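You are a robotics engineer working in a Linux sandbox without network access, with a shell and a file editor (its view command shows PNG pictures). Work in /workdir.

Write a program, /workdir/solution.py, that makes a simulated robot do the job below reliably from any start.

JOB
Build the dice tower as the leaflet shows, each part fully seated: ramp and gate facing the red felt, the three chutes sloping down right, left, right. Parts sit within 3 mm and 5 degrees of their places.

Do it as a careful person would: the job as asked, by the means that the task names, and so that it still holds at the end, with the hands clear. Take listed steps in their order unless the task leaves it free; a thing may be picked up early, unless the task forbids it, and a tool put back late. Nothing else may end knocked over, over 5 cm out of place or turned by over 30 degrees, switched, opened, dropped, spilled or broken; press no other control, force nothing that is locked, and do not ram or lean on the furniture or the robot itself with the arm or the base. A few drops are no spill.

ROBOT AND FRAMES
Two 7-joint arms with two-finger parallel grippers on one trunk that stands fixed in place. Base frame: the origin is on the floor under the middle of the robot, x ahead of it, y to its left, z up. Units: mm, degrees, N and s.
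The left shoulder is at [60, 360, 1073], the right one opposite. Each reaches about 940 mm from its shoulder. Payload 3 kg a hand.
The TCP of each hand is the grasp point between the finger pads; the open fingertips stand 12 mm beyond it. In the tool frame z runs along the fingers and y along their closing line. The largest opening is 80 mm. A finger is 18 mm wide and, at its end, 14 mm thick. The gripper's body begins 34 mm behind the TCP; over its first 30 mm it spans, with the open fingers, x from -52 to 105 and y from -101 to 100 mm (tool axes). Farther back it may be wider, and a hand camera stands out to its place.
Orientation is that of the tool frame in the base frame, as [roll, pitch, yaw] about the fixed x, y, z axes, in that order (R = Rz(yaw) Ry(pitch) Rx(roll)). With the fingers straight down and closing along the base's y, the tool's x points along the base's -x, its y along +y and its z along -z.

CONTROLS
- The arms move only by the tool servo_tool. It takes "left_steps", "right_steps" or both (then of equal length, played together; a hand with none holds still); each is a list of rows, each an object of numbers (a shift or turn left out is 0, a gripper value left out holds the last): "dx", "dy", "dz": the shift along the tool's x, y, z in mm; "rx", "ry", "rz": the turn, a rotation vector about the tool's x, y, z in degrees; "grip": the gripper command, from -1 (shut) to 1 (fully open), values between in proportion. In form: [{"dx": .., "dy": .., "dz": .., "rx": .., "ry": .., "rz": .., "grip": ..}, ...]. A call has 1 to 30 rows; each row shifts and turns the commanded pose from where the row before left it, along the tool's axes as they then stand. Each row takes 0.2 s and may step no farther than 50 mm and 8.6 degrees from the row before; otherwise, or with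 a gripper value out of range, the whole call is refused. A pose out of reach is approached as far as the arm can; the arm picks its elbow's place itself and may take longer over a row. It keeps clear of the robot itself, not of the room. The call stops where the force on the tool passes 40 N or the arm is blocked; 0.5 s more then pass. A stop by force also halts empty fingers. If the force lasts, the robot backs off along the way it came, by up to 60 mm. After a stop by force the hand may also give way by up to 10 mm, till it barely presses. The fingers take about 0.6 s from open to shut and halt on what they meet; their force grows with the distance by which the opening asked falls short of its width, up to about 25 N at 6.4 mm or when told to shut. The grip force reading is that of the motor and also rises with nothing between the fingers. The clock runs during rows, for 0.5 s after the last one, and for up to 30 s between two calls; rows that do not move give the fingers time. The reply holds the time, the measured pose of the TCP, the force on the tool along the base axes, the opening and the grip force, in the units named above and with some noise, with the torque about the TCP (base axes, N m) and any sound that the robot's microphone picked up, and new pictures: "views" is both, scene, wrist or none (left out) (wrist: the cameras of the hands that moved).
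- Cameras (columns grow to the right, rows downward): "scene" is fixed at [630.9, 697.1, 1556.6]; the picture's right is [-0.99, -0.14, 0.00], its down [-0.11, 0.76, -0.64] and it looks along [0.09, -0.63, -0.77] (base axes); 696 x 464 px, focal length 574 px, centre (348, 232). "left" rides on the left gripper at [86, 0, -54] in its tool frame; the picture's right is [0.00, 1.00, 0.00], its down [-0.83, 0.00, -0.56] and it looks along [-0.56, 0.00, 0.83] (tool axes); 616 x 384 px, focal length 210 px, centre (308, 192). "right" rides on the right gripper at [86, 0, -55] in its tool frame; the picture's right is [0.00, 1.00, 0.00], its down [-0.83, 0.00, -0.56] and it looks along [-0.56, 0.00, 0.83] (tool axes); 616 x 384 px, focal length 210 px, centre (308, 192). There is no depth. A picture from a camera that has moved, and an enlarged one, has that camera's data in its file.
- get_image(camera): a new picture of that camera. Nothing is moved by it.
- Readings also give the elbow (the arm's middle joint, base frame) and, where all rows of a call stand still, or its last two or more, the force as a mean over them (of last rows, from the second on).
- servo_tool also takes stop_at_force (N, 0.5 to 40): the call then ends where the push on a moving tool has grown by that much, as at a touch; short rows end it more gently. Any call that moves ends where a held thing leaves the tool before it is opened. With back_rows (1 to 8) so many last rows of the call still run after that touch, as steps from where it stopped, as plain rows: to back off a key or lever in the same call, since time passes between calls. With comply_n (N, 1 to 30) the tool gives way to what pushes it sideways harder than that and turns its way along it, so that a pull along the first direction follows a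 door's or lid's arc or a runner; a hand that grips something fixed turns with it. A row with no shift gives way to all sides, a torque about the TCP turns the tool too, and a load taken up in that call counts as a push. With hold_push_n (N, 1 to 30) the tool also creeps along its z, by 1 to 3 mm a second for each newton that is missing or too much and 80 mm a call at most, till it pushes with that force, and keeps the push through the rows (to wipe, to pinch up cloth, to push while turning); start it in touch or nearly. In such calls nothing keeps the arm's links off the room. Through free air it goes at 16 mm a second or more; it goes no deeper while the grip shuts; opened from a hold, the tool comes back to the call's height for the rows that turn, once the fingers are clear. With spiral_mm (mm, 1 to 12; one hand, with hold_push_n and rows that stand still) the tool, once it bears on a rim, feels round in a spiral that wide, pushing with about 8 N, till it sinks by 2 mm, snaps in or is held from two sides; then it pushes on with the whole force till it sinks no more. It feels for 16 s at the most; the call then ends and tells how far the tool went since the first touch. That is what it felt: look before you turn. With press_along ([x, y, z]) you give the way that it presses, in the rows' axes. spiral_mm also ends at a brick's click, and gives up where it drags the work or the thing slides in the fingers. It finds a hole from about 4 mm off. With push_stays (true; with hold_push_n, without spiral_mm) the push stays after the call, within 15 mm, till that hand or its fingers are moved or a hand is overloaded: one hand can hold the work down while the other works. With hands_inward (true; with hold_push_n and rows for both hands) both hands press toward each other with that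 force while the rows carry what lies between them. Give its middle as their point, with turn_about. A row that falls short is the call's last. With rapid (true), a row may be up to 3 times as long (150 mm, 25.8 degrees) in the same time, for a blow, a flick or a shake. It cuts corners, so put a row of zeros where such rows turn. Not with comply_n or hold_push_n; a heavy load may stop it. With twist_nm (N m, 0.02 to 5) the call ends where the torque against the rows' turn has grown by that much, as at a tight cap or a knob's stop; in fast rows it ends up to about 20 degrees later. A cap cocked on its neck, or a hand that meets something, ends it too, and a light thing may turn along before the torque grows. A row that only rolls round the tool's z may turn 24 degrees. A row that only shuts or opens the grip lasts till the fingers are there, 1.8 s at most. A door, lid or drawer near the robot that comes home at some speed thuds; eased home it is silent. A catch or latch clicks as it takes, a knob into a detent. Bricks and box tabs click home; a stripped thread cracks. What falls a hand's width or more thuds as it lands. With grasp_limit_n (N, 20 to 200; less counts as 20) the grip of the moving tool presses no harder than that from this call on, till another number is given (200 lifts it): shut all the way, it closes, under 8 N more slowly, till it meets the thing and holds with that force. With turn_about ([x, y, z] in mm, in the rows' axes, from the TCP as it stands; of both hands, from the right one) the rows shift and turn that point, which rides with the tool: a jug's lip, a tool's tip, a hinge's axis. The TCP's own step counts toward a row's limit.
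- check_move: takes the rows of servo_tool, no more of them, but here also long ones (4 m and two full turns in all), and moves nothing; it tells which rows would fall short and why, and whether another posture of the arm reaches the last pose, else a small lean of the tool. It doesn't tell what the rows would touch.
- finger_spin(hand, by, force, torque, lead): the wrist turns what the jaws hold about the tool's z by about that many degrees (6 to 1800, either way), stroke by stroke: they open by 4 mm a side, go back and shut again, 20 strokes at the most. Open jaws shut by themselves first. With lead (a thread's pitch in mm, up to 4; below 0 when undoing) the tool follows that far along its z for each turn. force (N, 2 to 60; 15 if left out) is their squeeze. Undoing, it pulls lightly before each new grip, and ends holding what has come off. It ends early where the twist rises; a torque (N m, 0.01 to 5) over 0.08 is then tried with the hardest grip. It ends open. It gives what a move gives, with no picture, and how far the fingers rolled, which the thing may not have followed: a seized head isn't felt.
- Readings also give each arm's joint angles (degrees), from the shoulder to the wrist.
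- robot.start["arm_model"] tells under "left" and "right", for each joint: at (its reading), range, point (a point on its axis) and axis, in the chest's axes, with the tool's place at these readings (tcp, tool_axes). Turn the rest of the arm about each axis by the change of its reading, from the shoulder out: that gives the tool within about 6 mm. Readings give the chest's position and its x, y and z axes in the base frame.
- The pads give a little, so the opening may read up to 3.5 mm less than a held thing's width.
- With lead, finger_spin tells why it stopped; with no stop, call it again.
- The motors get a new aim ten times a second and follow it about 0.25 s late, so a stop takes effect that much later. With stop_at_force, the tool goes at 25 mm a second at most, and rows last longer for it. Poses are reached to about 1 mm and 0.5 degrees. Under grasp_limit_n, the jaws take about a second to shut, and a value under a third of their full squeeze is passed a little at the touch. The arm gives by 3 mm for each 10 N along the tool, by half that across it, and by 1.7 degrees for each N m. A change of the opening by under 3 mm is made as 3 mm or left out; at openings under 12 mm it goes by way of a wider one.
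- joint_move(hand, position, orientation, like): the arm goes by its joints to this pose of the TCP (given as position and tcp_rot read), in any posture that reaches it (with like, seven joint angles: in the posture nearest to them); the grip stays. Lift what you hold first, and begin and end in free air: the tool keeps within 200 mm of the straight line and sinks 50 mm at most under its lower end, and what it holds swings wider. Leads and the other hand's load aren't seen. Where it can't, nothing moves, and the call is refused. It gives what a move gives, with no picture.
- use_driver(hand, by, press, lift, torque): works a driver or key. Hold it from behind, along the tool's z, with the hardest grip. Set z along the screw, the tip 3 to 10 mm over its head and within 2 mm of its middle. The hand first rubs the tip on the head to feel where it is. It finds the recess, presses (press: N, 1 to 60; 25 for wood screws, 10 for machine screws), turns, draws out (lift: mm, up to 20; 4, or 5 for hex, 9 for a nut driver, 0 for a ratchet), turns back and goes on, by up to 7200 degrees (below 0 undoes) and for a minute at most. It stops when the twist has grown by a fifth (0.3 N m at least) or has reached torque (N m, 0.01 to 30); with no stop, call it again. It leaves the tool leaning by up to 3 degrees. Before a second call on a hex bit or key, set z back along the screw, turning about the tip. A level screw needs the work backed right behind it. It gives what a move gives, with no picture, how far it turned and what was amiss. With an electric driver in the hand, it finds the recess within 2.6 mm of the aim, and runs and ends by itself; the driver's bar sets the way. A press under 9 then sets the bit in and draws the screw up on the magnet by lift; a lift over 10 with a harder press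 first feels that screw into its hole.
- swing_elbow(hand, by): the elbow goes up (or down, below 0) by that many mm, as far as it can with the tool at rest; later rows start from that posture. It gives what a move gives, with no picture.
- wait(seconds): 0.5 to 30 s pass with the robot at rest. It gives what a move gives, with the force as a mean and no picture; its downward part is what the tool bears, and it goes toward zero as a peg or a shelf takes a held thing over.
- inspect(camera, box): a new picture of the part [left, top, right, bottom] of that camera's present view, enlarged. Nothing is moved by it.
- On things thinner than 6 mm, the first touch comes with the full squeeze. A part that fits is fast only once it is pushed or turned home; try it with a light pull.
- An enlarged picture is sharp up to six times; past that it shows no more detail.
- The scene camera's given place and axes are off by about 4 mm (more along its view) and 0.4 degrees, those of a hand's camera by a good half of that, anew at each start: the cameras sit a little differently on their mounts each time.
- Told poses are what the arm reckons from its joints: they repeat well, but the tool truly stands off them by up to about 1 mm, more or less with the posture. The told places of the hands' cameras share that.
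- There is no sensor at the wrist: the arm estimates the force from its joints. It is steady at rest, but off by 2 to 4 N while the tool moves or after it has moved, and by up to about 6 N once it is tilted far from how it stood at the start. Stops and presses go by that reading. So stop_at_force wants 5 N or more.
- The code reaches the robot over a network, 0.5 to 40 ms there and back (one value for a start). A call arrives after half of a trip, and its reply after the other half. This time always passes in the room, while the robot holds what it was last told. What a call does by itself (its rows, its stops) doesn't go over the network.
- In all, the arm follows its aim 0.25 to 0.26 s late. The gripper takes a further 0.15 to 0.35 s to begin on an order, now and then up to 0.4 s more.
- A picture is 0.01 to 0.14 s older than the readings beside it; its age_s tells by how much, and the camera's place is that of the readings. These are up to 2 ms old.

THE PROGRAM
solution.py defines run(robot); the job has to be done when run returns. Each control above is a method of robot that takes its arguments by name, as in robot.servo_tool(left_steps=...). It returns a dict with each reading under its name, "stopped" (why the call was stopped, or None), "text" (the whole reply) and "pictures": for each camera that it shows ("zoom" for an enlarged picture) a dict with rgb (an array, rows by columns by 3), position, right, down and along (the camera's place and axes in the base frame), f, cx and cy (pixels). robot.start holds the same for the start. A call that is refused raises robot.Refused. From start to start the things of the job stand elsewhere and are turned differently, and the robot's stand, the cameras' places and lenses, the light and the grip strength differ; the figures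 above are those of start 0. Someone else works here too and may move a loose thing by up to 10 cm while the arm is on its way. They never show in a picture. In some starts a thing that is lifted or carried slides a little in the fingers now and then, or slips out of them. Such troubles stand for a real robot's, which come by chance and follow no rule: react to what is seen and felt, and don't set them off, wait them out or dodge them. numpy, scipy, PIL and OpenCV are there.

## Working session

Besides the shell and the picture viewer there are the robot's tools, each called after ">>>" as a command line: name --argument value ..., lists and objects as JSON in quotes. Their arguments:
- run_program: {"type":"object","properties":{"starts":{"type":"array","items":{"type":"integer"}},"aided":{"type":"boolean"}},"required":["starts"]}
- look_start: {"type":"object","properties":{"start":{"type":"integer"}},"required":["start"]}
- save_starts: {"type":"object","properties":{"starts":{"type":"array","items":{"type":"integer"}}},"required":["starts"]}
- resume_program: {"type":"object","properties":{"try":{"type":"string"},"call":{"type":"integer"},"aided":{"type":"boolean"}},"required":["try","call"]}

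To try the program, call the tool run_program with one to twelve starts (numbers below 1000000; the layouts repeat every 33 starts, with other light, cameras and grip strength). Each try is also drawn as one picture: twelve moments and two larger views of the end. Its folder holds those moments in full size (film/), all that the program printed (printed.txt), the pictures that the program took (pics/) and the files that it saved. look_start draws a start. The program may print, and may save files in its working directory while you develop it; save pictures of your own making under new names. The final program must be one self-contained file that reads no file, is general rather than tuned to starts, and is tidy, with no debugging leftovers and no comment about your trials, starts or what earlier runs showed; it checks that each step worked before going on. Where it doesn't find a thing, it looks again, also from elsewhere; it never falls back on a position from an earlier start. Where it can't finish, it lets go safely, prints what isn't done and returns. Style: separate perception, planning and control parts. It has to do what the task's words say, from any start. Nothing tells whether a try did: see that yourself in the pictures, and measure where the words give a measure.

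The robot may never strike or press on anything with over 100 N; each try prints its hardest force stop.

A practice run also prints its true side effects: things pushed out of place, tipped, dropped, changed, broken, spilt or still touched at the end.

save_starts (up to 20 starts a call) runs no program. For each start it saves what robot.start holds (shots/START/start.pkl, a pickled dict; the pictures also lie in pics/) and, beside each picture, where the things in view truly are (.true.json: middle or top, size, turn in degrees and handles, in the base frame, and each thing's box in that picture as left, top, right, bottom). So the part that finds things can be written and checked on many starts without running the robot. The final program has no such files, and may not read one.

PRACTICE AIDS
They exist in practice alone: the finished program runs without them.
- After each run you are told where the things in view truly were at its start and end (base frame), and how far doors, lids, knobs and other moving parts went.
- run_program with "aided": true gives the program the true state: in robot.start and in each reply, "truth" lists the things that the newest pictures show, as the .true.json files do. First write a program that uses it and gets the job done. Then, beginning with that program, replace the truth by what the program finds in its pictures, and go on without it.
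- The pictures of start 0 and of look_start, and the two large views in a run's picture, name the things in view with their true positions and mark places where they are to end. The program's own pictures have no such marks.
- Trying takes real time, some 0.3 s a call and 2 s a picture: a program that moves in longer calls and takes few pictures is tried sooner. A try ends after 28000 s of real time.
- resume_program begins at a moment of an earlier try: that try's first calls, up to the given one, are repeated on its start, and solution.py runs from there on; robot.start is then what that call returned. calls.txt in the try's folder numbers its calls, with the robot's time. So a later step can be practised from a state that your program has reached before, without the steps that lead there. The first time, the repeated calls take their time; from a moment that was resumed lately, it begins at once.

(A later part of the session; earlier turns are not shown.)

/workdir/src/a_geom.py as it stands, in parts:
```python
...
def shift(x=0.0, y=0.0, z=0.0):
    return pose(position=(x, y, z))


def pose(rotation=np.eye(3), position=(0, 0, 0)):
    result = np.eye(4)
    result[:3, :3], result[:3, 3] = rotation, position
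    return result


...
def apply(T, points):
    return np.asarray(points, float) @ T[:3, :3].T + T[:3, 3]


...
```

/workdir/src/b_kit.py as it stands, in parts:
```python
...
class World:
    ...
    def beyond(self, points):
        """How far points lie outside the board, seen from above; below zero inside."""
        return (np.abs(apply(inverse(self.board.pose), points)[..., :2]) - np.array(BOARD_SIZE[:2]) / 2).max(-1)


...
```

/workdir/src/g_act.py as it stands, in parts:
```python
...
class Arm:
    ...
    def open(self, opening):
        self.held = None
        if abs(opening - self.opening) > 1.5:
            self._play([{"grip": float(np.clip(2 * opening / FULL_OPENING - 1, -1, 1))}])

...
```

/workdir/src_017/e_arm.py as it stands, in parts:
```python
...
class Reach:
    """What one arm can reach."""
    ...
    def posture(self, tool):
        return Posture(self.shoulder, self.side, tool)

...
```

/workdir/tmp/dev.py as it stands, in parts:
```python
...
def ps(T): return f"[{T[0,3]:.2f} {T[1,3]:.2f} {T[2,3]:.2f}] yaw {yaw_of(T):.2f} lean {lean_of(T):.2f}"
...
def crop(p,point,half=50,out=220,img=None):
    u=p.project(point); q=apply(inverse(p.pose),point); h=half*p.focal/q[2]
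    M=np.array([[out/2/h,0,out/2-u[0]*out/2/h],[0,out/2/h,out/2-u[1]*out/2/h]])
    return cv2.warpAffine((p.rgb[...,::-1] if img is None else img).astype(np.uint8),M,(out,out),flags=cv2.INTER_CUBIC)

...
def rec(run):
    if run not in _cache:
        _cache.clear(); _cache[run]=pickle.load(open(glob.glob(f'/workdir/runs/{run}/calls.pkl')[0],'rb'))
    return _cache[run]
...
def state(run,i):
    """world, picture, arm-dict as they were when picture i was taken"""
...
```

```bash
cd /workdir; cat tmp/u2.py tmp/u3.py; grep -h "  seat\|rubs\|^FENCE" runs/01[5-8]_*/log.txt | grep -A3 "^FENCE" | grep -v "^--" | cut -c1-200 | tail -80
```

```text
from dev import *
from d_find import *
import sys
# usage: run:idx:what ...   what in held,tower,loose,all
ims=[]
for arg in sys.argv[1:]:
    run,i,what=(arg.split(':')+['all'])[:3]
    w,p,a=state(run,int(i))
    bodies={'held':[a['held']] if a and a['held'] else [],'tower':w.tower,'loose':w.loose,'all':w.kit,'none':[]}[what]
    im=overlay(bodies,p,w.kit,1.) if bodies else p.rgb[...,::-1].astype(np.uint8).copy()
    im=cv2.resize(im,(616,384)); cv2.putText(im,arg,(5,15),0,.5,(255,255,255),1); ims.append(im)
sheet(ims,2 if len(ims)<=4 else 3)
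from dev import *
from d_find import *
ims=[]
for arg in sys.argv[1:]:
    run,i=arg.split(':'); w,p,a=state(run,int(i)); find_tower_again(w,p)
    print(arg,[ (b.shape.name[:4],*np.round(match_score([b],[p],w.kit,.7),2)) for b in w.tower])
    im=cv2.resize(overlay(w.tower,p,w.kit,1.),(616,384)); cv2.putText(im,arg,(5,15),0,.5,(255,255,255),1); ims.append(im)
sheet(ims,2)
  seat [0 0] [-0.65 0.06 0.13] -0.04 0.15
  seat [0 0] [-0.53 0.44 1.33] 0.01 0.06
  seat [0 0] [-0.52 0.96 -0.11] -0.31 0.31
FENCE fence [757.1 313.4 763.7 y160.4 l0.5] left final [0.0 0.15 33.5] lean 2 3 yaw 70 0
  seat [0 0] [-0.65 0.04 -0.23] 0.02 0.1
  seat [0 0] [0.24 -0.06 0.91] -0.01 0.17
  seat [0 0] [-0.79 0.67 24.57] 0.09 0.47
FENCE fence [808.7 299.3 761.5 y160.0 l0.2] left final [0.0 0.0 33.5] lean 0 0 yaw -110 2
  seat [0 0] [0.41 0.25 0.27] -0.17 0.31
  seat [0 0] [0.02 1.28 6.39] 0.29 0.38
  seat [0 0] [-0.05 0.35 0.26] -0.22 0.08
FENCE fence [831.8 339.7 762.3 y173.6 l0.7] left aside [-15.15 0.0 19.5] lean 2 2 yaw -6 0
FENCE fence [685.7 -58.6 763.7 y-0.2 l0.4] right final [0.0 0.0 33.5] lean 0 0 yaw 90 0
  seat [0 0] [0.21 0.06 0.1] -0.17 0.39
  seat [0 0] [-0.24 0.85 0.32] 0.03 0.15
  seat [0 0] [-1.57 1.08 0.74] 0.14 0.05
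FENCE fence [691.2 279.2 763.8 y-123.2 l0.5] left final [0.0 0.15 33.5] lean 3 2 yaw -33 6
  seat [0 0] [-0.14 0.43 -0.21] -0.06 0.47
  seat [0 0] [0.46 0.62 0.32] -0.15 0.03
  seat [0 0] [0.43 1.22 0.07] -0.07 0.19
FENCE fence [641.5 339.2 761.4 y153.7 l0.5] left final [0.0 0.46 33.47] lean 7 8 yaw 64 0
  seat [0 0] [0.12 0.02 2.13] -0.04 0.1
  seat [0 0] [0.07 0.32 -0.26] 0.2 0.29
  seat [0 0] [-0.17 0.23 0.7] -0.14 0.02
FENCE fence [734.9 286.9 762.3 y-158.2 l0.1] left final [0.0 0.0 33.5] lean 0 0 yaw -68 0
  seat [0 0] [-0.41 -0.34 0.09] 0.01 0.22
  seat [0 0] [0.88 0.6 6.14] -0.04 0.62
  seat [0 0] [0.95 0.7 6.14] 0.25 0.75
FENCE fence [541.3 274.7 759.9 y-176.5 l13.7] right final [0.0 -0.46 33.47] lean 15 8 yaw 94 0
  seat [0 0] [0.51 -0.47 -0.04] 0.09 0.27
  seat [0 0] [-0.14 -0.49 0.44] 0.1 0.07
  seat [0 0] [-0.04 1.06 24.92] -0.02 0.53
FENCE fence [607.7 362.9 762.6 y-43.5 l1.2] left final [0.0 0.46 33.47] lean 6 7 yaw 46 -3
  seat [0 0] [-0.33 0.34 -0.38] 0.19 0.46
  seat [0 0] [0.36 0.99 0.62] 0.08 0.12
  seat [0 0] [0.14 0.82 1.1] 0.08 0.31
FENCE fence [576.7 303.5 762.5 y-39.4 l0.2] left final [0.0 0.46 33.47] lean 7 8 yaw 51 2
  seat [0 0] [-0.29 0.51 0.02] 0.38 0.21
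  seat [0 0] [-0.7 0.02 5.82] -0.22 0.22
  seat [0 0] [0.13 0.97 0.57] 0.24 0.25
FENCE fence [858.4 321.2 764.3 y-131.3 l0.4] left final [0.0 -0.31 33.49] lean 5 5 yaw -41 3
  seat [0 0] [-0.02 -0.45 0.11] 0.24 0.18
  seat [0 0] [-0.08 0.01 0.11] -0.08 0.11
  seat [0 0] [0.41 0.72 0.6] 0.2 0.44
FENCE fence [564.7 90.5 763.4 y-63.8 l0.2] right final [0.0 -0.31 33.49] lean 5 5 yaw -154 1
  seat [0 0] [-0.07 -0.46 0.67] 0.0 0.18
  seat [0 0] [0.51 -0.1 0.46] -0.33 0.12
  seat [0 0] [0.66 0.36 -0.16] -0.25 0.18
FENCE fence [644.8 303.5 764.3 y-37.6 l0.2] left final [0.0 0.46 33.47] lean 7 8 yaw 52 2
  seat [0 0] [0.54 0.08 -0.28] -0.03 0.05
  seat [0 0] [0.24 0.45 0.37] 0.08 0.13
  seat [0 0] [0.14 0.33 0.96] 0.32 0.05
FENCE fence [826.9 311.5 764.2 y140.6 l0.2] left final [0.0 0.31 33.49] lean 5 5 yaw -129 6
FENCE fence [801.5 269.2 764.3 y161.9 l0.4] left final [0.0 0.0 33.5] lean 0 0 yaw -108 6
  seat [0 0] [0.7 -0.26 0.01] -0.26 0.27
  seat [0 0] [0.34 0.33 0.25] -0.19 0.15
  seat [0 0] [0.64 0.98 0.67] 0.01 0.09
FENCE fence [562.4 121.5 763.7 y-142.2 l0.3] right final [0.0 0.0 33.5] lean 0 0 yaw 128 0
  seat [0 0] [-0.38 0.26 -0.02] -0.03 0.3
  seat [0 0] [-0.1 -0.12 0.31] -0.03 0.15
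  seat [0 0] [0.25 0.3 0.59] -0.32 0.48
FENCE fence [814.0 327.3 764.6 y78.1 l0.2] left final [0.0 0.0 33.5] lean 0 0 yaw -12 -4
  seat [0 0] [0.37 0.05 -0.06] 0.32 0.41
  seat [0 0] [0.42 -0.13 6.06] -0.25 0.02
  seat [0 0] [0.18 1.19 0.54] -0.01 0.29
FENCE fence [574.7 323.6 762.5 y-73.1 l0.4] left final [0.0 0.46 33.47] lean 7 7 yaw 17 4
FENCE fence [680.1 61.1 775.3 y-86.0 l16.6] right final [0.0 -7.31 33.49] lean 17 5 yaw 5 4
  seat [0 0] [-1.14 0.24 0.18] 0.1 0.07
  seat [0 0] [0.32 -0.02 0.53] -0.06 0.24
  seat [0 0] [-0.35 0.39 0.07] 0.06 0.16
FENCE fence [757.2 313.4 763.8 y160.2 l0.5] left final [0.0 0.15 33.5] lean 2 3 yaw 70 0
  seat [0 0] [0.39 0.16 -0.04] -0.01 0.14
  seat [0 0] [0.67 -0.0 6.37] 0.27 0.29
  seat [0 0] [0.17 -0.33 5.96] 0.04 0.21
FENCE fence [858.6 321.4 764.5 y-131.3 l0.3] left final [0.0 -0.31 33.49] lean 5 5 yaw -41 3
  seat [0 0] [-0.09 0.14 -0.04] 0.01 0.2
  seat [0 0] [-0.72 -0.03 0.39] -0.19 0.22
  seat [0 0] [0.01 0.29 0.52] -0.27 0.23
FENCE fence [644.7 303.4 764.2 y142.4 l0.2] left final [0.0 0.46 33.47] lean 7 8 yaw 52 3
  seat [0 0] [0.09 0.3 -0.24] -0.21 0.28
```

```bash
cd /workdir; ls runs/020_start97/film; grep -n "" runs/020_start97/calls.txt | sed -n 255,275p; cat src/e_arm.py; cat src/f_plan.py
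```

```text
00_0s.png
01_20s.png
02_77s.png
03_106s.png
04_137s.png
05_176s.png
06_261s.png
07_331s.png
08_411s.png
09_510s.png
10_701s.png
11_808s.png
255:255 395.0 s get_image
256:256 395.1 s inspect
257:257 397.6 s servo_tool
258:258 399.3 s servo_tool
259:259 401.4 s servo_tool
260:260 401.4 s inspect
261:261 401.5 s check_move
262:262 403.8 s servo_tool
263:263 403.8 s inspect
264:264 406.9 s servo_tool
265:265 406.9 s inspect
266:266 411.4 s servo_tool
267:267 413.4 s servo_tool
268:268 416.9 s servo_tool
269:269 416.9 s check_move
270:270 418.4 s servo_tool
271:271 418.4 s inspect
272:272 421.5 s servo_tool
273:273 421.6 s check_move
274:274 425.0 s servo_tool
275:275 425.0 s inspect
from d_find import *
#--


# ======================================================================================
# Planning: what an arm can reach
# ======================================================================================

HANDS, FULL_OPENING = ("left", "right"), 80.0
FINGERS_DOWN = pose(np.diag([-1.0, 1.0, -1.0]))
UPPER_ARM, FOREARM, WRIST_ASIDE, WRIST_BACK, LINK_RADIUS = 326.6, 392.8, 88.0, 207.0, 62.0


def tool_pose(position, yaw=0.0, pitch=0.0):
    """Fingers down with the camera looking along yaw; a pitch below 0 points them that way too."""
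    return shift(*position) @ turn("z", yaw) @ turn("y", pitch) @ FINGERS_DOWN


def swing_and_spin(tool):
    """The tool's lean from straight down, as a rotation vector, and its yaw without that lean."""
    axis = np.cross(-UP, tool[:3, 2])
    swing = unit(axis) * np.arctan2(np.linalg.norm(axis), -tool[2, 2])
    upright = Rotation.from_rotvec(-swing).as_matrix() @ tool[:3, :3] @ FINGERS_DOWN[:3, :3]
    return swing, yaw_of(upright)


def dot(first, second):
    return (first * second).sum(-1, keepdims=True)


class Posture:
    """How an arm stands, elbow up, with its tool at a pose or at each of several."""

    def __init__(self, shoulder, side, tool):
        fingers = tool[..., :3, 2]
        self.knuckle = tool[..., :3, 3] - WRIST_BACK * fingers
        forearm = unit(unit(self.knuckle - shoulder) - 0.5 * UP)
        for _ in range(4):
            outward = unit(forearm - fingers * dot(forearm, fingers))
            self.wrist = self.knuckle - WRIST_ASIDE * outward
            stretch = np.linalg.norm(self.wrist - shoulder, axis=-1, keepdims=True)
            line = (self.wrist - shoulder) / stretch
            above = unit(UP - line * line[..., 2:])
            dip = np.arccos(np.minimum((FOREARM ** 2 + stretch ** 2 - UPPER_ARM ** 2) / (2 * FOREARM * stretch), 1))
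            self.elbow = self.wrist - FOREARM * (np.cos(dip) * line - np.sin(dip) * above)
            forearm = np.cos(dip + 0.21) * line - np.sin(dip + 0.21) * above
        self.stretch = stretch[..., 0]
        self.bend = np.degrees(np.arccos(dot(forearm, fingers)[..., 0].clip(-1, 1)))
        roll = np.arctan2(-dot(outward, tool[..., :3, 1]), -dot(outward, tool[..., :3, 0]))[..., 0]
        self.roll = wrap(side * np.degrees(roll) + 45)
        self.flipped = dot(outward, unit(self.knuckle - shoulder))[..., 0] < 0.1

    @property
    def strain(self):
        """0 in an easy posture, 1 at the limits of the arm's length or of a wrist joint."""
        return np.max([2.0 * self.flipped, (self.stretch - 660) / 48, (np.abs(self.roll) - 120) / 30,
                       (40 - self.bend) / 20, (self.bend - 115) / 30], axis=0)

    def underside(self):
        """Points under the wrist's links."""
        spokes = np.array([turn("z", yaw)[:3, :3] @ (0.85, 0, -0.55) for yaw in range(0, 360, 60)] + [-UP])
        forearm = self.wrist + 90 * unit(self.elbow - self.wrist)
        return np.concatenate([centre[..., None, :] + LINK_RADIUS * spokes
                               for centre in (self.knuckle, self.wrist, forearm)], -2)


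def swept(first, last, spin):
    """Closely spaced poses from first to last, with the tool spinning by so many degrees on the way."""
    (swing0, spin0), (swing1, _) = swing_and_spin(first), swing_and_spin(last)
    turning = np.hypot(spin, np.degrees(np.linalg.norm(swing1 - swing0)))
    shares = np.linspace(0, 1, int(max(gap(first, last)[0] / 8, turning / 3)) + 2)
    return np.array([pose(Rotation.from_rotvec(swing0 + share * (swing1 - swing0)).as_matrix(),
                          first[:3, 3] + share * (last[:3, 3] - first[:3, 3]))
                     @ turn("z", spin0 + share * spin) @ FINGERS_DOWN for share in shares])


class Reach:
    """What one arm can reach."""

    def __init__(self, start, hand):
        chest = pose(np.array(start["chest axes"]).T, start["chest position"])
        self.shoulder = apply(chest, start["arm_model"][hand]["point"][0])
        self.side = 1 if hand == "left" else -1

    def posture(self, tool):
        return Posture(self.shoulder, self.side, tool)

    def spins(self, first, last):
        """The two ways to spin the tool from one pose to another; first that which seems to suit the wrist."""
        short = wrap(swing_and_spin(last)[1] - swing_and_spin(first)[1])
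        rolled = self.side * (self.posture(last).roll - self.posture(first).roll)
        return sorted((short, short - np.copysign(360, short)), key=lambda spin: abs(spin - rolled))

    def viewpoint(self, lens, yaw, pitch):
        """Tool pose that puts the camera there, or as near to it as the arm goes with ease."""
        tool = tool_pose(lens, yaw, pitch) @ shift(*-LENS[:3, 3])
        back = unit((self.shoulder - lens) * [1, 1, 0])
        while self.posture(tool).stretch > 685:
            tool = shift(*5 * back) @ tool
        return tool
from e_arm import *
#--


# ======================================================================================
# Planning: room for the hand
# ======================================================================================

FINGER_MARGIN, PALM_MARGIN, TRAVEL_MARGIN = (1, 1.0), (7, 3.5), (14, 13.0)  # sideways and upward
FINGER_SLACK = 4.5  # the least gap on each side of a part when the fingers stand open round it
SAG = 20.0  # how far a carried part can slide down and still hang in the fingers


def wireframe(boxes, spacing):
    """Points along the edges of boxes and down the middle of their fronts."""
    points = []
    for xs, ys, zs in boxes:
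        x, y, z = (np.linspace(low, high, int((high - low) / spacing) + 2) for low, high in (xs, ys, zs))
        points += [box(x, ys, zs), box(xs, y, zs), box(xs, ys, z), box([np.mean(xs)], y, zs[1:])]
    return np.unique(np.vstack(points), axis=0)


FINGER_POINTS, PALM_POINTS = wireframe(FINGER, 5), wireframe(PALM, 16)


def carried(tools, points):
    """Points of the tool frame, in the base frame for each of the tool's poses."""
    return points @ np.swapaxes(tools[:, :3, :3], 1, 2) + tools[:, None, :3, 3]


def finger_points(tools, openings):
    sideways = np.asarray(openings, float)[..., None, None] / 2 * tools[:, None, :3, 1]
    return np.concatenate([carried(tools, FINGER_POINTS * [1, side, 1]) + side * sideways for side in (-1, 1)], 1)


def grip_room(relief, tools, widths, slack):
    """The hand's headroom when it comes in with that slack at each side of a part and closes on it."""
    rooms = [relief.headroom(finger_points(tools, widths), FINGER_MARGIN)]
    for poses in (tools, drawn_out(tools, 25)):
        rooms += [relief.headroom(finger_points(poses, widths + 2 * slack), FINGER_MARGIN),
                  relief.headroom(carried(poses, PALM_POINTS), PALM_MARGIN)]
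    return np.min(rooms, 0)


def roomy_opening(relief, tool, width):
    """An opening that leaves about as much room inside the fingers as outside."""
    slacks = np.arange(FINGER_SLACK, 20, 1.5)
    room = grip_room(relief, np.array([tool] * len(slacks)), np.full(len(slacks), width), slacks)
    free = slacks[np.cumprod(room >= min(room[0], 0)).sum() - 1]
    return min(width + 2 * np.clip(free / 2 + 1, FINGER_SLACK, 10), FULL_OPENING)


def travel_room(relief, reach, tools, opening, load):
    points = [finger_points(tools, opening), carried(tools, PALM_POINTS), carried(tools, load) - SAG * UP,
              reach.posture(tools).underside()]
    return relief.headroom(np.concatenate(points, 1), TRAVEL_MARGIN)


def ways_over(relief, reach, first, last, opening, load):
    """For each way to spin the tool, the legs of the lowest way between two poses that clears everything."""
    for spin in reach.spins(first, last):
        tools = swept(first, last, spin)
        raises = np.maximum(-travel_room(relief, reach, tools, opening, load), 0)
        corners = [0]
        while corners[-1] < len(tools) - 1:
            ahead = raises[corners[-1] + 1:] - raises[corners[-1]]
            slopes = ahead / np.arange(1, len(ahead) + 1)
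            corners.append(corners[-1] + 1 + np.flatnonzero(slopes > slopes.max() - 0.02)[-1])
        tools[:, 2, 3] += np.interp(np.arange(len(tools)), corners, raises[corners])
        legs = [tools[begin + 1:end + 1] for begin, end in zip(corners, corners[1:])]
        yield [tools[0]] * int(raises[0] > 0) + legs + [last] * int(raises[-1] > 0)


def clear_of(relief, reach, tool, opening):
    """The tool's pose, raised as far as the empty hand needs to travel there."""
    return shift(z=max(-travel_room(relief, reach, tool[None], opening, np.zeros((0, 3)))[0], 0)) @ tool


def slab(middle, half, top):
    return Body(Blocks([box((-half, half), (-half, half), (top - 1, top))]), shift(*middle[:2]))


def travel_relief(world, *without):
    """The relief, with a layer as high as the loose parts all over: one of them may have been moved."""
    tops = [body.top for body in besides(world.loose, *without) if body.top < world.board.top + 90]
    layer = slab(world.board.middle, 450, max(tops + [world.board.top + SLOT_TOP]) - 5)
    return Relief(world.board, world.things(*without) + [layer])


def survey_relief(world):
    """The relief when no part's place is certain."""
    layers = [slab(world.board.middle, 450, world.board.top + 80)]
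    layers += [slab(body.middle, 140, body.top + 45) for body in world.built]
    return Relief(world.board, besides([world.leaflet]) + layers)


# ======================================================================================
# Planning: grasps, and routes of one or more transfers
# ======================================================================================

TRANSFER_COST, AWKWARD = 7.0, 8.0
NEAR_BARRED = np.c_[np.full((3, 3), 0.13), (16, 16, 90)]  # poses this close to a barred one are barred with it


class Grasps:
    """Every way to hold a shape: the tool's poses in its frame, with their widths and costs."""

    def __init__(self, shape):
        turns = np.array([turn("y", angle) @ shift(z=-PAD_MIDDLE)
                          for angle in np.arange(0, 360, 2.5 if shape is FENCE else 10)])
        found = []
        for axis, point, width, cost in shape.pinches:
            fingers = -np.eye(3)[2 if axis < 2 else 1]
            for closing in (np.eye(3)[axis], -np.eye(3)[axis]):
                for grasp in pose(np.c_[np.cross(closing, fingers), closing, fingers], point) @ turns:
                    if apply(inverse(grasp), shape.corners)[:, 2].min() > PALM[0][2][1] + 3:
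                        found.append((grasp, width, cost))
        self.poses, self.widths, self.costs = (np.array(column) for column in zip(*found))


class Transfer:
    """One arm takes a part that lies at `source` with a grasp and sets it down at `target`."""

    def __init__(self, hand, grasp, width, source, target):
        self.hand, self.grasp, self.width, self.source, self.target = hand, grasp, width, source, target
        self.final = False  # whether the target is the part's place in the tower


class Planner:
    """Chooses which part to move next, with which arm and grasp, and where to."""

    def __init__(self, start, world):
        self.world = world
        self.reaches = {hand: Reach(start, hand) for hand in HANDS}
        self.grasps = {shape: Grasps(shape) for shape in {step.shape for step in LEAFLET_STEPS}}
        self.barred = []  # (hand, tool pose) that turned out to be out of reach, blocked or blind

    def next_transfer(self):
        """A body and its next transfer: to its place or nearer to that, or out of the way. None if there is none."""
        world = self.world
        step, *later = LEAFLET_STEPS[len(world.built):]
        added = Body(step.shape, world.place(step))
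        finished = [added] + [Body(other.shape, world.place(other)) for other in later if other.shape is not FENCE]
        choices = [body for body in world.loose if body.shape is step.shape]
        routes = {body: self.route(body, added.pose, world.things(body)) for body in choices}
        for body in world.loose:
            if Relief(world.board, [body]).headroom(apply(added.pose, step.shape.feet)) < -1:  # it lies in the way
                transfer = body in routes and routes[body][1] or self.route_aside(body, finished)
                return (body, transfer) if transfer else None
        if all(transfer is None for _, transfer in routes.values()):
            return self._unblocking(choices, added.pose, finished)
        chosen = min(choices, key=lambda body: routes[body][0] - min(self.pick_cost(body, finished), 2 * AWKWARD))
        for body in world.loose:
            if body is not chosen and self.pick_cost(body, [added], chosen) > AWKWARD + 1:
                transfer = self.pick_cost(body, [], chosen) < AWKWARD + 1 and self.route_aside(body, finished)
                if transfer:
                    return body, transfer
        return chosen, routes[chosen][1]

    def _unblocking(self, choices, goal, finished):
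        """A neighbour to move aside so that one of the choices gets a route."""
        for body, other in itertools.product(choices, self.world.loose):
            near = min(np.linalg.norm(other.middle[:2] - point[:2]) for point in (body.middle, goal[:3, 3])) < 130
            if other is not body and near and self.route(body, goal, self.world.things(body, other))[1]:
                transfer = self.route_aside(other, finished)
                if transfer:
                    return other, transfer
        return None

    def hold_costs(self, relief, tools, widths):
        """For each hand and tool pose, how awkward it is to close or open the fingers there."""
        costs = np.full((len(HANDS), len(tools)), np.inf)
        lean = np.degrees(np.arccos(np.clip(-tools[:, 2, 2], -1, 1)))
        index = np.flatnonzero((lean < 67) & (np.abs(tools[:, 2, 1]) < 0.55))
        index = index[relief.headroom(carried(tools[index], PALM_POINTS[::5]), PALM_MARGIN) > 0]
        for row, hand in enumerate(HANDS):
            posture = self.reaches[hand].posture(tools[index])
            fine = (posture.strain < 1) & (relief.headroom(posture.underside(), TRAVEL_MARGIN) > 0)
            costs[row, index[fine]] = 4 * posture.strain[fine] ** 2
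            for barred in (tool for barred_hand, tool in self.barred if barred_hand == hand):
                costs[row, (np.abs(tools - barred)[:, :3] < NEAR_BARRED).all((1, 2))] = np.inf
        index = np.flatnonzero(np.isfinite(costs.min(0)))
        room = grip_room(relief, tools[index], widths[index], FINGER_SLACK)
        cramped = relief.headroom(carried(tools[index], PALM_POINTS), TRAVEL_MARGIN) < 0
        tightness = np.where(room < 0, np.inf, 2 * np.exp(-np.abs(room)))
        costs[:, index] += tightness + 1.5 * cramped + (lean[index] / 22) ** 1.5
        return costs

    def _priced(self, shape, poses, relief):
        grasps = self.grasps[shape]
        return [(where, self.hold_costs(relief, where @ grasps.poses, grasps.widths) + grasps.costs / 2)
                for where in poses]

    def pick_cost(self, body, added, *gone):
        """How awkward it would be to take the body once those are added and those are gone."""
        relief = Relief(self.world.board, self.world.things(body, *gone) + added, body)
        return self._priced(body.shape, [body.pose], relief)[0][1].min()

    def free_spots(self, relief, radius):
        """A few places on the board, apart from each other, with room round them and in easy reach."""
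        board = self.world.board
        places = level_grid(board.middle, 280, 8, board.top).reshape(-1, 3)
        room = ndimage.distance_transform_edt(relief.heights < board.top + 1)[relief.cells(places)]
        far = np.max([np.linalg.norm((places - reach.shoulder)[:, :2], axis=1) for reach in self.reaches.values()], 0)
        worth = np.minimum(room, 85) - 0.25 * np.maximum(far - 740, 0)
        worth[(room < radius + 8) | (self.world.beyond(places) > -radius)] = -np.inf
        spots = []
        while len(spots) < 3 and np.isfinite(worth.max()):
            spots.append(places[worth.argmax()])
            worth[np.linalg.norm(places - spots[-1], axis=1) < 80] = -np.inf
        return spots

    def stops(self, shape, relief, any_way_up):
        """Poses at which a part can be set down on the board: upright or, if allowed, on a side that is steady."""
        rests = [rest for rest in shape.rests() if rest[2, 2] > 0.9]
        if any_way_up:
            rests += [rest for rest in shape.rests(30 if shape is FENCE else 9.5) if rest[2, 2] <= 0.9]
        return [shift(*spot) @ turn("z", yaw) @ rest for spot in self.free_spots(relief, shape.radius)
                for rest in rests for yaw in range(0, 360, 30)]

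    def route(self, body, goal, others):
        """The cost of the best route that brings the body to the goal, and its first transfer."""
        shape, board = body.shape, self.world.board
        if any(body.bears(other) for other in others if other in self.world.loose):
            return np.inf, None
        sources = self._priced(shape, [body.pose @ twin for twin in shape.twins], Relief(board, others, body))
        goals = self._priced(shape, [goal @ twin for twin in shape.twins], Relief(board, others, Body(shape, goal)))
        cost, transfer = self._cheapest(shape, sources, [], goals)
        if all(np.isfinite([costs.min() for _, costs in ends]).any() for ends in (sources, goals)):
            relief = Relief(board, others)
            for any_way_up, bearable in ((False, 2.4 * TRANSFER_COST), (True, 5 * TRANSFER_COST)):
                if cost > bearable:
                    stops = self._priced(shape, self.stops(shape, relief, any_way_up), relief)
                    cost, transfer = self._cheapest(shape, sources, stops, goals)
        if transfer:
            transfer.final = any(transfer.target is where for where, _ in goals)
        return cost, transfer

    def route_aside(self, body, finished):
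        """A transfer to a spot from which the body can be taken however high the tower has grown."""
        others, board = self.world.things(body), self.world.board
        relief = Relief(board, others + finished + [body])
        sources = self._priced(body.shape, [body.pose], Relief(board, others, body))
        spots = self._priced(body.shape, self.stops(body.shape, relief, body.pose[2, 2] < 0.8), relief)
        return self._cheapest(body.shape, sources, [], spots)[1]

    def _cheapest(self, shape, sources, stops, goals):
        """Dijkstra's search over poses of a part; two are linked by a grasp that works at both."""
        grasps, nodes = self.grasps[shape], sources + stops + goals
        holds = np.array([costs.ravel() for _, costs in nodes], np.float32)
        spent = np.r_[np.zeros(len(sources)), np.full(len(stops + goals), np.inf)]
        firsts, done = [None] * len(nodes), np.zeros(len(nodes), bool)
        while True:
            here = np.where(done, np.inf, spent).argmin()
            if done[here] or np.isinf(spent[here]):
                return np.inf, None
            if here >= len(sources + stops):
                return spent[here], firsts[here]
            done[here] = True
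            links = holds + holds[here]
            for there in np.flatnonzero(spent[here] + TRANSFER_COST + links.min(1) < spent):
                spent[there] = spent[here] + TRANSFER_COST + links[there].min()
                row, grasp = divmod(links[there].argmin(), len(grasps.poses))
                firsts[there] = firsts[here] or Transfer(HANDS[row], grasps.poses[grasp], grasps.widths[grasp],
                                                         nodes[here][0], nodes[there][0])

    def resting_place(self, body, hand, grasp, width):
        """The easiest pose at which a hand can set down the part that it holds; failing all, as it hangs."""
        relief = Relief(self.world.board, self.world.things(body))
        places = self.free_spots(relief, body.shape.radius) or [body.middle]
        hanging = [shift(*(place - body.middle)) @ body.pose for place in places]
        hanging = [shift(z=-relief.headroom(apply(where, body.shape.feet))) @ where for where in hanging]
        stops = np.array(hanging + self.stops(body.shape, relief, True))
        costs = self.hold_costs(relief, stops @ grasp, np.full(len(stops), width))[HANDS.index(hand)]
        return stops[np.argmin(costs + 3 * (stops[:, 2, 2] < 0.9) + 20 * (np.arange(len(stops)) < len(hanging)))]
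```

View /workdir/runs/020_start97/film.png

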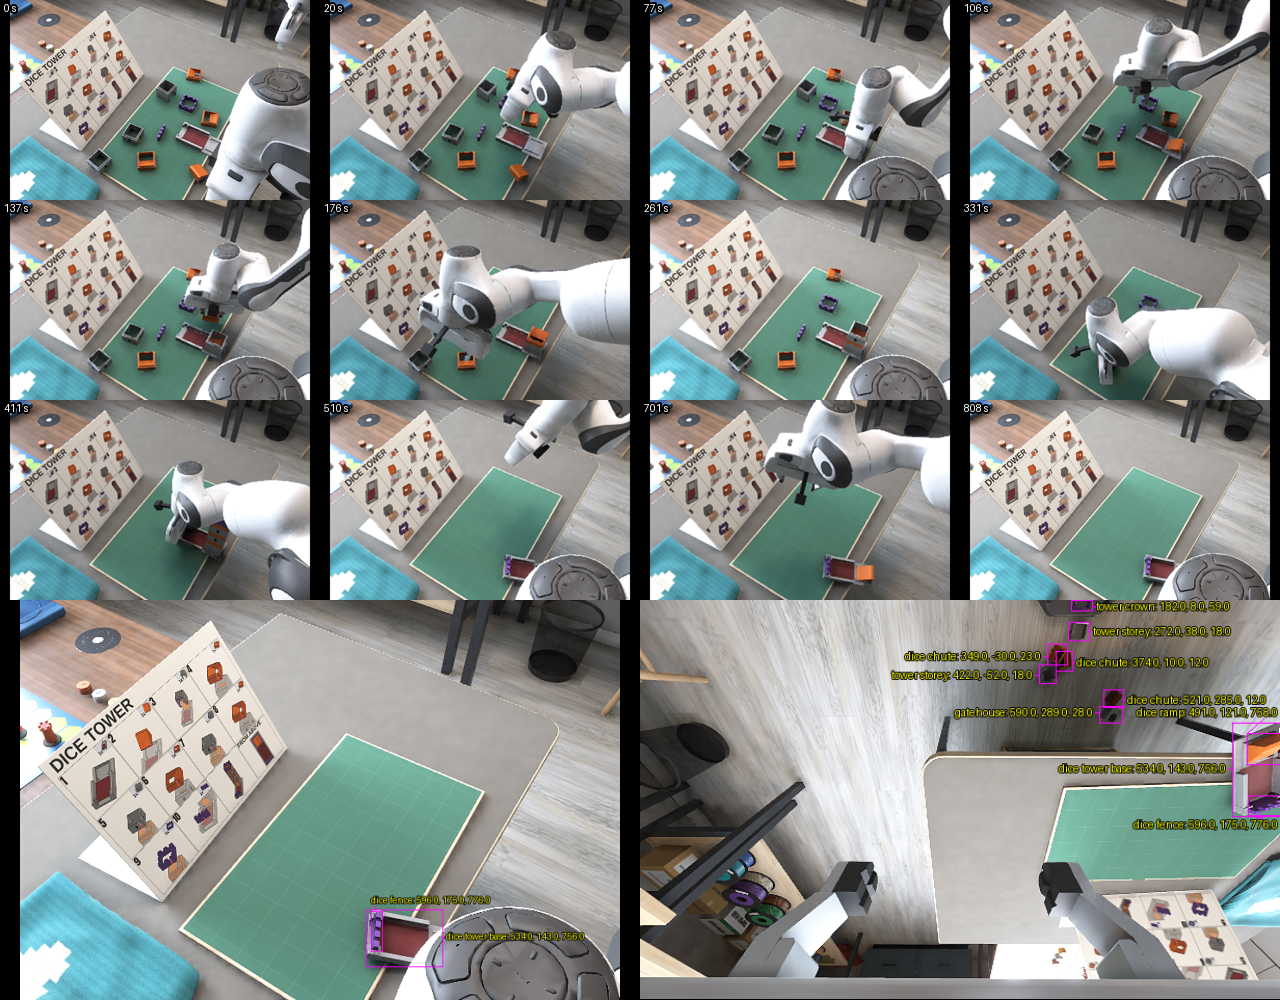

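```bash
cd /workdir; python -c "
from PIL import Image
im=Image.open('runs/020_start97/film/08_411s.png'); print(im.size)
w,h=im.size
im.crop((int(w*.35),int(h*.2),int(w*.95),int(h*.95))).resize((1100,int(1100*h*.75/(w*.6))),Image.LANCZOS).save('tmp/m.png')"; cat tmp/dev.py
```

```text
(640, 400)
import sys,glob,pickle,time
sys.path.insert(0,'/workdir/src')
from c_see import *
def overlay(bodies,pic,others=(),sc=1.,crop=None):
    im=cv2.resize(np.ascontiguousarray(pic.rgb[...,::-1]).astype(np.uint8),None,fx=sc,fy=sc,interpolation=cv2.INTER_CUBIC)
    for m in match_edges(bodies,[pic],others,.7):
        lk=agreement(m.offsets,m.strengths,np.maximum(.8*m.pixel,.35)).max(1)
        for p,l in zip(pic.project(m.points),lk): cv2.circle(im,tuple(np.round(((p+.5)*sc-.5)*16).astype(int)),12,(0,255,255) if l>.4 else (0,0,255),-1,cv2.LINE_AA,4)
    return im
def sheet(ims,cols=3,out='/workdir/tmp/m.png'):
    ims=list(ims)
    while len(ims)%cols: ims.append(ims[0]*0)
    cv2.imwrite(out,np.vstack([np.hstack(ims[i:i+cols]) for i in range(0,len(ims),cols)]))
def ps(T): return f"[{T[0,3]:.2f} {T[1,3]:.2f} {T[2,3]:.2f}] yaw {yaw_of(T):.2f} lean {lean_of(T):.2f}"
def load(i):
    d=pickle.load(open(sorted(glob.glob(f'/workdir/runs/*_start{i}/survey.pkl'))[-1],'rb'))
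    cams={c:Camera() for c in ('left','right','scene')}
    d['P0']=[Picture(d['start']['pictures'][c],cams[c]) for c in cams]
    d['wide']=[Picture(p,cams[p['hand']],p['tool'],80) for p in d['pics'] if p['tag']=='wide']
    d['zoom']=[Picture(p,cams[p['hand']],p['tool'],80) for p in d['pics'] if p['tag']=='base']
    d['cams']=cams
    return d
def crop(p,point,half=50,out=220,img=None):
    u=p.project(point); q=apply(inverse(p.pose),point); h=half*p.focal/q[2]
    M=np.array([[out/2/h,0,out/2-u[0]*out/2/h],[0,out/2/h,out/2-u[1]*out/2/h]])
    return cv2.warpAffine((p.rgb[...,::-1] if img is None else img).astype(np.uint8),M,(out,out),flags=cv2.INTER_CUBIC)

_cache={}
def rec(run):
    if run not in _cache:
        _cache.clear(); _cache[run]=pickle.load(open(glob.glob(f'/workdir/runs/{run}/calls.pkl')[0],'rb'))
    return _cache[run]
SH={s.name:s for s in (BASE,BOARD,RAMP,GATEHOUSE,CHUTE,STOREY,CROWN,FENCE)}
def state(run,i):
    """world, picture, arm-dict as they were when picture i was taken"""
    st,calls,snaps=rec(run); s=snaps[i]
    def b(x):
        if x is None: return None
        y=Body(SH[x[0]] if isinstance(x[0],str) else Blocks(x[0]),x[1].copy()); y.support=x[2]; return y
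    w=World(b(s['board'])); w.base=b(s['base']); w.leaflet=b(s['leaflet']); w.built=[b(x) for x in s['built']]; w.loose=[b(x) for x in s['loose']]
    a=s['arms'].get(calls[i][1]['camera'])
    if a: a=dict(a,held=None if a['held'] is None else w.loose[a['held']])
    return w,pic(run,i),a
def pic(run,i,like=None):
    st,calls,snaps=rec(run); h=calls[i][1]['camera']; c=Camera(); data=list(calls[i][2]['pictures'].values())[0]
    if h=='scene': return Picture(data,c)
    a=snaps[i]['arms'][h]; m=snaps[like or i]['arms'][h]; c.mount,c.cast,c.table=m['mount'],m['cast'],m['table']
    return Picture(data,c,a['tool'],a['opening'])
def unpack(d):
    c=Camera(); c.mount,c.cast,c.table=d['mount'],d['cast'],d['table']
    return Body(SH[d['name']],d['pose'].copy()),Picture(d['data'],c,d['tool'],d['opening']),[Body(SH[n],p) for n,p in d['tower']]
def load_sv(name):
    d=pickle.load(open(f'/workdir/tmp/sv/{name}.pkl','rb')); s=d['snap']
    def b(x):
        if x is None: return None
        return Body(SH[x[0]] if isinstance(x[0],str) else Blocks(x[0]),x[1].copy())
    w=World(b(s['board'])); w.base=b(s['base']); w.leaflet=b(s['leaflet']); w.built=[b(x) for x in s['built']]; w.loose=[b(x) for x in s['loose']]
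    cams={}
    for h,m in s['arms'].items():
        c=cams[h]=Camera(); c.mount,c.cast,c.table=m['mount'],m['cast'],m['table']
    return w,[Picture(p['data'],cams[p['hand']],p['tool'],p['opening']) for p in d['pics']],d['truth']
```

View /workdir/tmp/m.png

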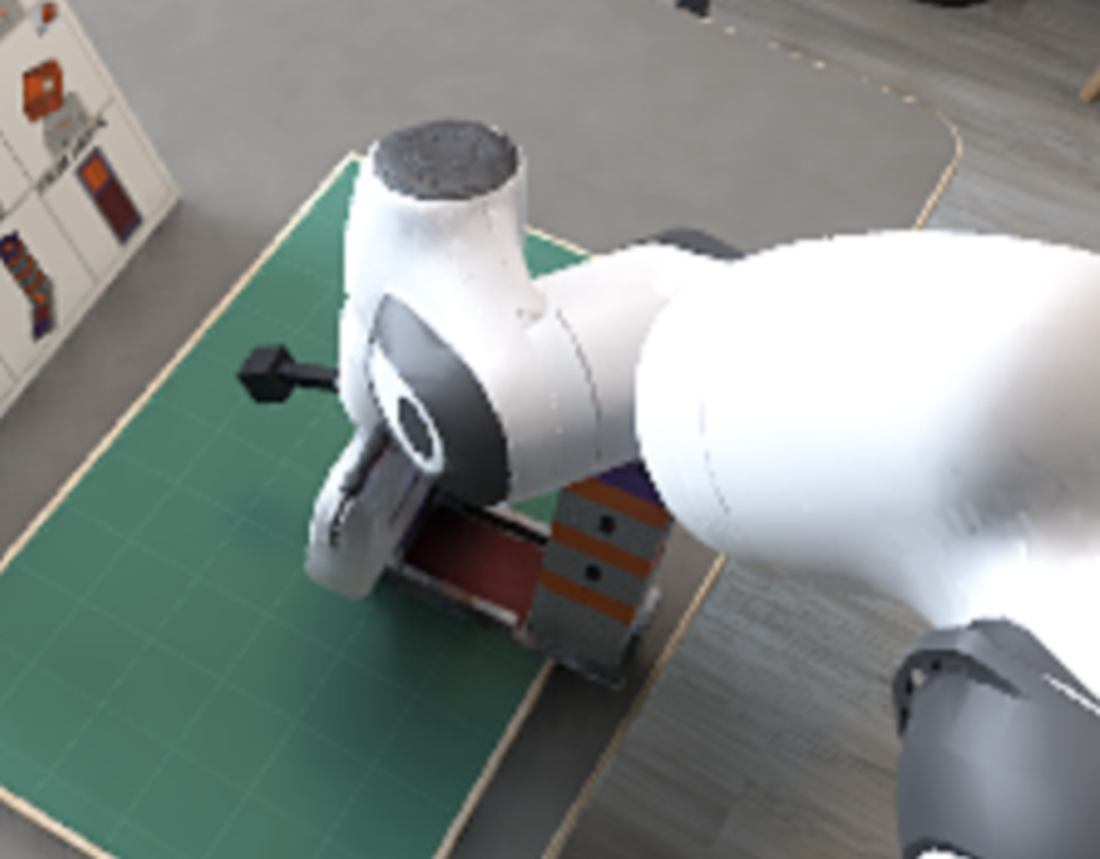

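```bash
cd /workdir/tmp; grep -n "calibrated\|^stock" ../runs/020_start97/log.txt | cut -c1-250; cat > fk.py <<'E'
from dev import *
from f_plan import *
def fk(st,hand,q):
    m=st['arm_model'][hand]; chest=pose(np.array(st["chest axes"]).T, st["chest position"])
    T=np.eye(4); pts=[]; axes=[]
    for k in range(7):
        p=np.array(m['point'][k]); a=np.array(m['axis'][k],float)
        pts.append(apply(chest@T,p)); axes.append((chest@T)[:3,:3]@a)
        R=pose(Rotation.from_rotvec(a*(q[k]-m['at'][k]),degrees=True).as_matrix())
        T=T@shift(*p)@R@shift(*-p)
    return np.array(pts),np.array(axes),apply(chest@T,np.array(m['tcp']))
if __name__=='__main__':
    st,calls,snaps=rec('020_start97')
    w,p,a=state('020_start97',264)
    print('board',ps(w.board.pose),'base',ps(w.base.pose),'tower beyond board',w.beyond(w.built[-1].middle), 'top',w.height, w.built[-1].middle)
    for i in range(261,270):
        r=calls[i][2]
        if 'left_joint angles' in r and calls[i][0]=='servo_tool':
            pts,axes,tcp=fk(st,'left',r['left_joint angles'])
            T=pose(Rotation.from_euler('xyz',r['left_tcp_rot'],degrees=True).as_matrix(),r['left_position'])
            P=Reach(st,'left').posture(T)
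            print(i,np.round(r['left_position'],1),r['left_force'],r['left_moment'],r['stopped'],r.get('heard'))
            print('    elbow',pts[3].round(),'j5',pts[4].round(),'j6',pts[5].round(),'j7',pts[6].round(),'ax5',axes[4].round(2),'ax6',axes[5].round(2),'| model wrist',P.wrist.round(),'elbow',P.elbow.round())
E
python fk.py
```

```text
30:calibrated [609.7 58.0 758.7 y96.3 l0.2] [724.3 58.8 747.2 y92.7 l0.0] [1037.3 120.5 887.7 y7.5 l30.0] [-1.34 -1.69 5.74] [1.04 -0.37 -1.56]
40:stock 0 9 [609.7 58.0 758.7 y96.3 l0.2]
153:stock 3 6 [609.5 57.9 758.8 y96.2 l0.2]
board [724.28 58.76 747.39] yaw 92.67 lean 0.00 base [609.47 58.83 748.12] yaw 96.39 lean 0.11 tower beyond board 1.4997214005143178 top 943.4695920901379 [562.83754917  53.78576943 930.40765445]
261 [682.   63.9 837.6] [0.4, 0.8, -0.2] [0.01, 0.07, -0.17] None None
    elbow [ 318.  273. 1254.] j5 [ 608.  110. 1045.] j6 [ 608.  110. 1045.] j7 [683.  64. 938.] ax5 [-0.61  0.38  0.69] ax6 [0.53 0.85 0.  ] | model wrist [ 603.  101. 1045.] elbow [ 304.  244. 1256.]
263 [682.4  66.4 806.6] [0.4, 1.5, 1.2] [-0.07, 0.04, 0.0] None None
    elbow [ 327.  271. 1238.] j5 [ 608.  113. 1014.] j6 [ 608.  113. 1014.] j7 [683.  67. 906.] ax5 [-0.58  0.37  0.73] ax6 [ 0.53  0.85 -0.  ] | model wrist [ 603.  104. 1014.] elbow [ 313.  241. 1241.]
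265 [682.9  65.7 787.2] [-3.6, 3.9, 2.5] [0.07, 0.05, -0.12] None None
    elbow [ 333.  268. 1226.] j5 [609. 113. 994.] j6 [609. 113. 994.] j7 [683.  65. 887.] ax5 [-0.56  0.36  0.74] ax6 [0.54 0.84 0.  ] | model wrist [603. 103. 994.] elbow [ 319.  238. 1230.]
266 [682.7  64.3 787.3] [-2.7, 2.5, 1.2] [0.05, 0.1, -0.22] None None
    elbow [ 333.  268. 1227.] j5 [608. 112. 993.] j6 [608. 112. 993.] j7 [682.  64. 887.] ax5 [-0.56  0.36  0.75] ax6 [0.54 0.84 0.  ] | model wrist [602. 103. 994.] elbow [ 319.  237. 1230.]
267 [681.1  66.3 829.4] [-0.8, 0.2, -2.7] [-0.13, -0.33, -0.2] None None
    elbow [ 320.  275. 1251.] j5 [ 606.  114. 1035.] j6 [ 606.  114. 1035.] j7 [681.  66. 929.] ax5 [-0.59  0.38  0.71] ax6 [0.54 0.84 0.  ] | model wrist [ 600.  104. 1036.] elbow [ 305.  244. 1254.]
269 [682.   65.9 836. ] [-0.8, -1.2, -3.9] [-0.03, -0.38, -0.18] None None
    elbow [ 319.  275. 1253.] j5 [ 608.  113. 1043.] j6 [ 608.  113. 1043.] j7 [682.  66. 936.] ax5 [-0.61  0.38  0.7 ] ax6 [0.54 0.84 0.01] | model wrist [ 603.  103. 1043.] elbow [ 304.  244. 1256.]
```

```bash
cd /workdir/tmp; python u2.py 020_start97:262:all 020_start97:264:all 020_start97:270:none 020_start97:274:none; grep -n "tower \|placed" ../runs/020_start97/log.txt | cut -c1-120 | head -50
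```

```text
54:  tower 0.89 [-0.28 -0.89 0.89 0.01 -0.01 -0.23]
58:  tower 0.85 [-0.39 -0.03 0.14 0.01 -0.02 0.03]
63:  tower 0.8 [0.28 0.14 -0.02 0.01 -0.04 -0.06]
65:  placed 1.0 [0.04 -0.09 0.61] -0.11 0.21
81:  tower 0.76 [-0.37 -0.06 0.11 -0.02 0.05 0.02]
85:  tower 0.48 [0.02 0.1 0.36 0.01 -0.03 0.08]
90:  tower 0.76 [-0.14 -0.08 -0.24 -0.0 -0.01 -0.08]
93:  placed 1.0 [-0.19 0.03 0.2] -0.04 0.16
108:  tower 0.68 [0.49 0.11 -0.01 -0.0 -0.02 -0.02]
112:  tower 0.64 [0.08 -0.18 0.01 0.01 -0.02 0.03]
117:  tower 0.81 [-0.29 0.09 0.06 -0.01 0.07 -0.04]
120:  placed 1.0 [-0.25 -0.54 0.33] 0.18 0.26
169:  tower 0.75 [-1.4 1.12 -0.28 -0.02 -0.05 0.06]
173:  tower 0.72 [0.35 -0.08 -0.25 -0.01 -0.08 0.06]
178:  tower 0.74 [0.03 -0.0 0.34 0.07 -0.03 0.07]
180:  placed 1.0 [-0.36 -0.3 0.04] -0.22 0.21
196:  tower 0.84 [0.63 -1.93 0.88 -0.03 -0.1 -0.37]
200:  tower 0.89 [-0.11 -0.52 0.62 -0.02 -0.03 -0.04]
205:  tower 0.88 [-0.27 0.05 0.16 0.01 -0.11 -0.02]
208:  placed 1.0 [0.54 -0.08 -0.31] -0.03 0.35
224:  tower 0.67 [-0.24 1.94 -1.63 -0.0 0.03 0.56]
228:  tower 0.64 [0.02 0.06 0.02 0.01 0.0 0.01]
233:  tower 0.84 [0.21 -0.03 -0.0 -0.0 -0.01 -0.24]
235:  placed 1.0 [-0.45 0.1 -0.33] 0.5 0.19
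250:  tower 0.69 [-0.57 -1.02 -0.11 0.0 -0.01 0.01]
254:  tower 0.59 [-0.08 0.0 -0.03 0.0 -0.07 -0.02]
259:  tower 0.79 [0.39 0.14 0.03 -0.02 0.04 0.03]
262:  placed 1.0 [-0.11 -0.14 0.1] 0.35 0.39
278:  tower 0.86 [0.67 -0.68 1.14 -0.09 -0.05 -0.33]
282:  tower 0.84 [0.13 -0.06 0.0 -0.03 -0.05 -0.05]
287:  tower 0.88 [-0.13 -0.12 0.47 -0.03 -0.07 -0.06]
289:  placed 1.0 [0.22 -0.14 -0.64] 0.21 0.14
305:  tower 0.72 [0.64 1.86 -1.25 0.0 0.11 0.49]
309:  tower 0.73 [0.05 -0.4 -0.13 -0.01 0.17 0.06]
318:  tower 0.08 [-0.34 1.2 0.1 0.02 0.0 0.91]
```

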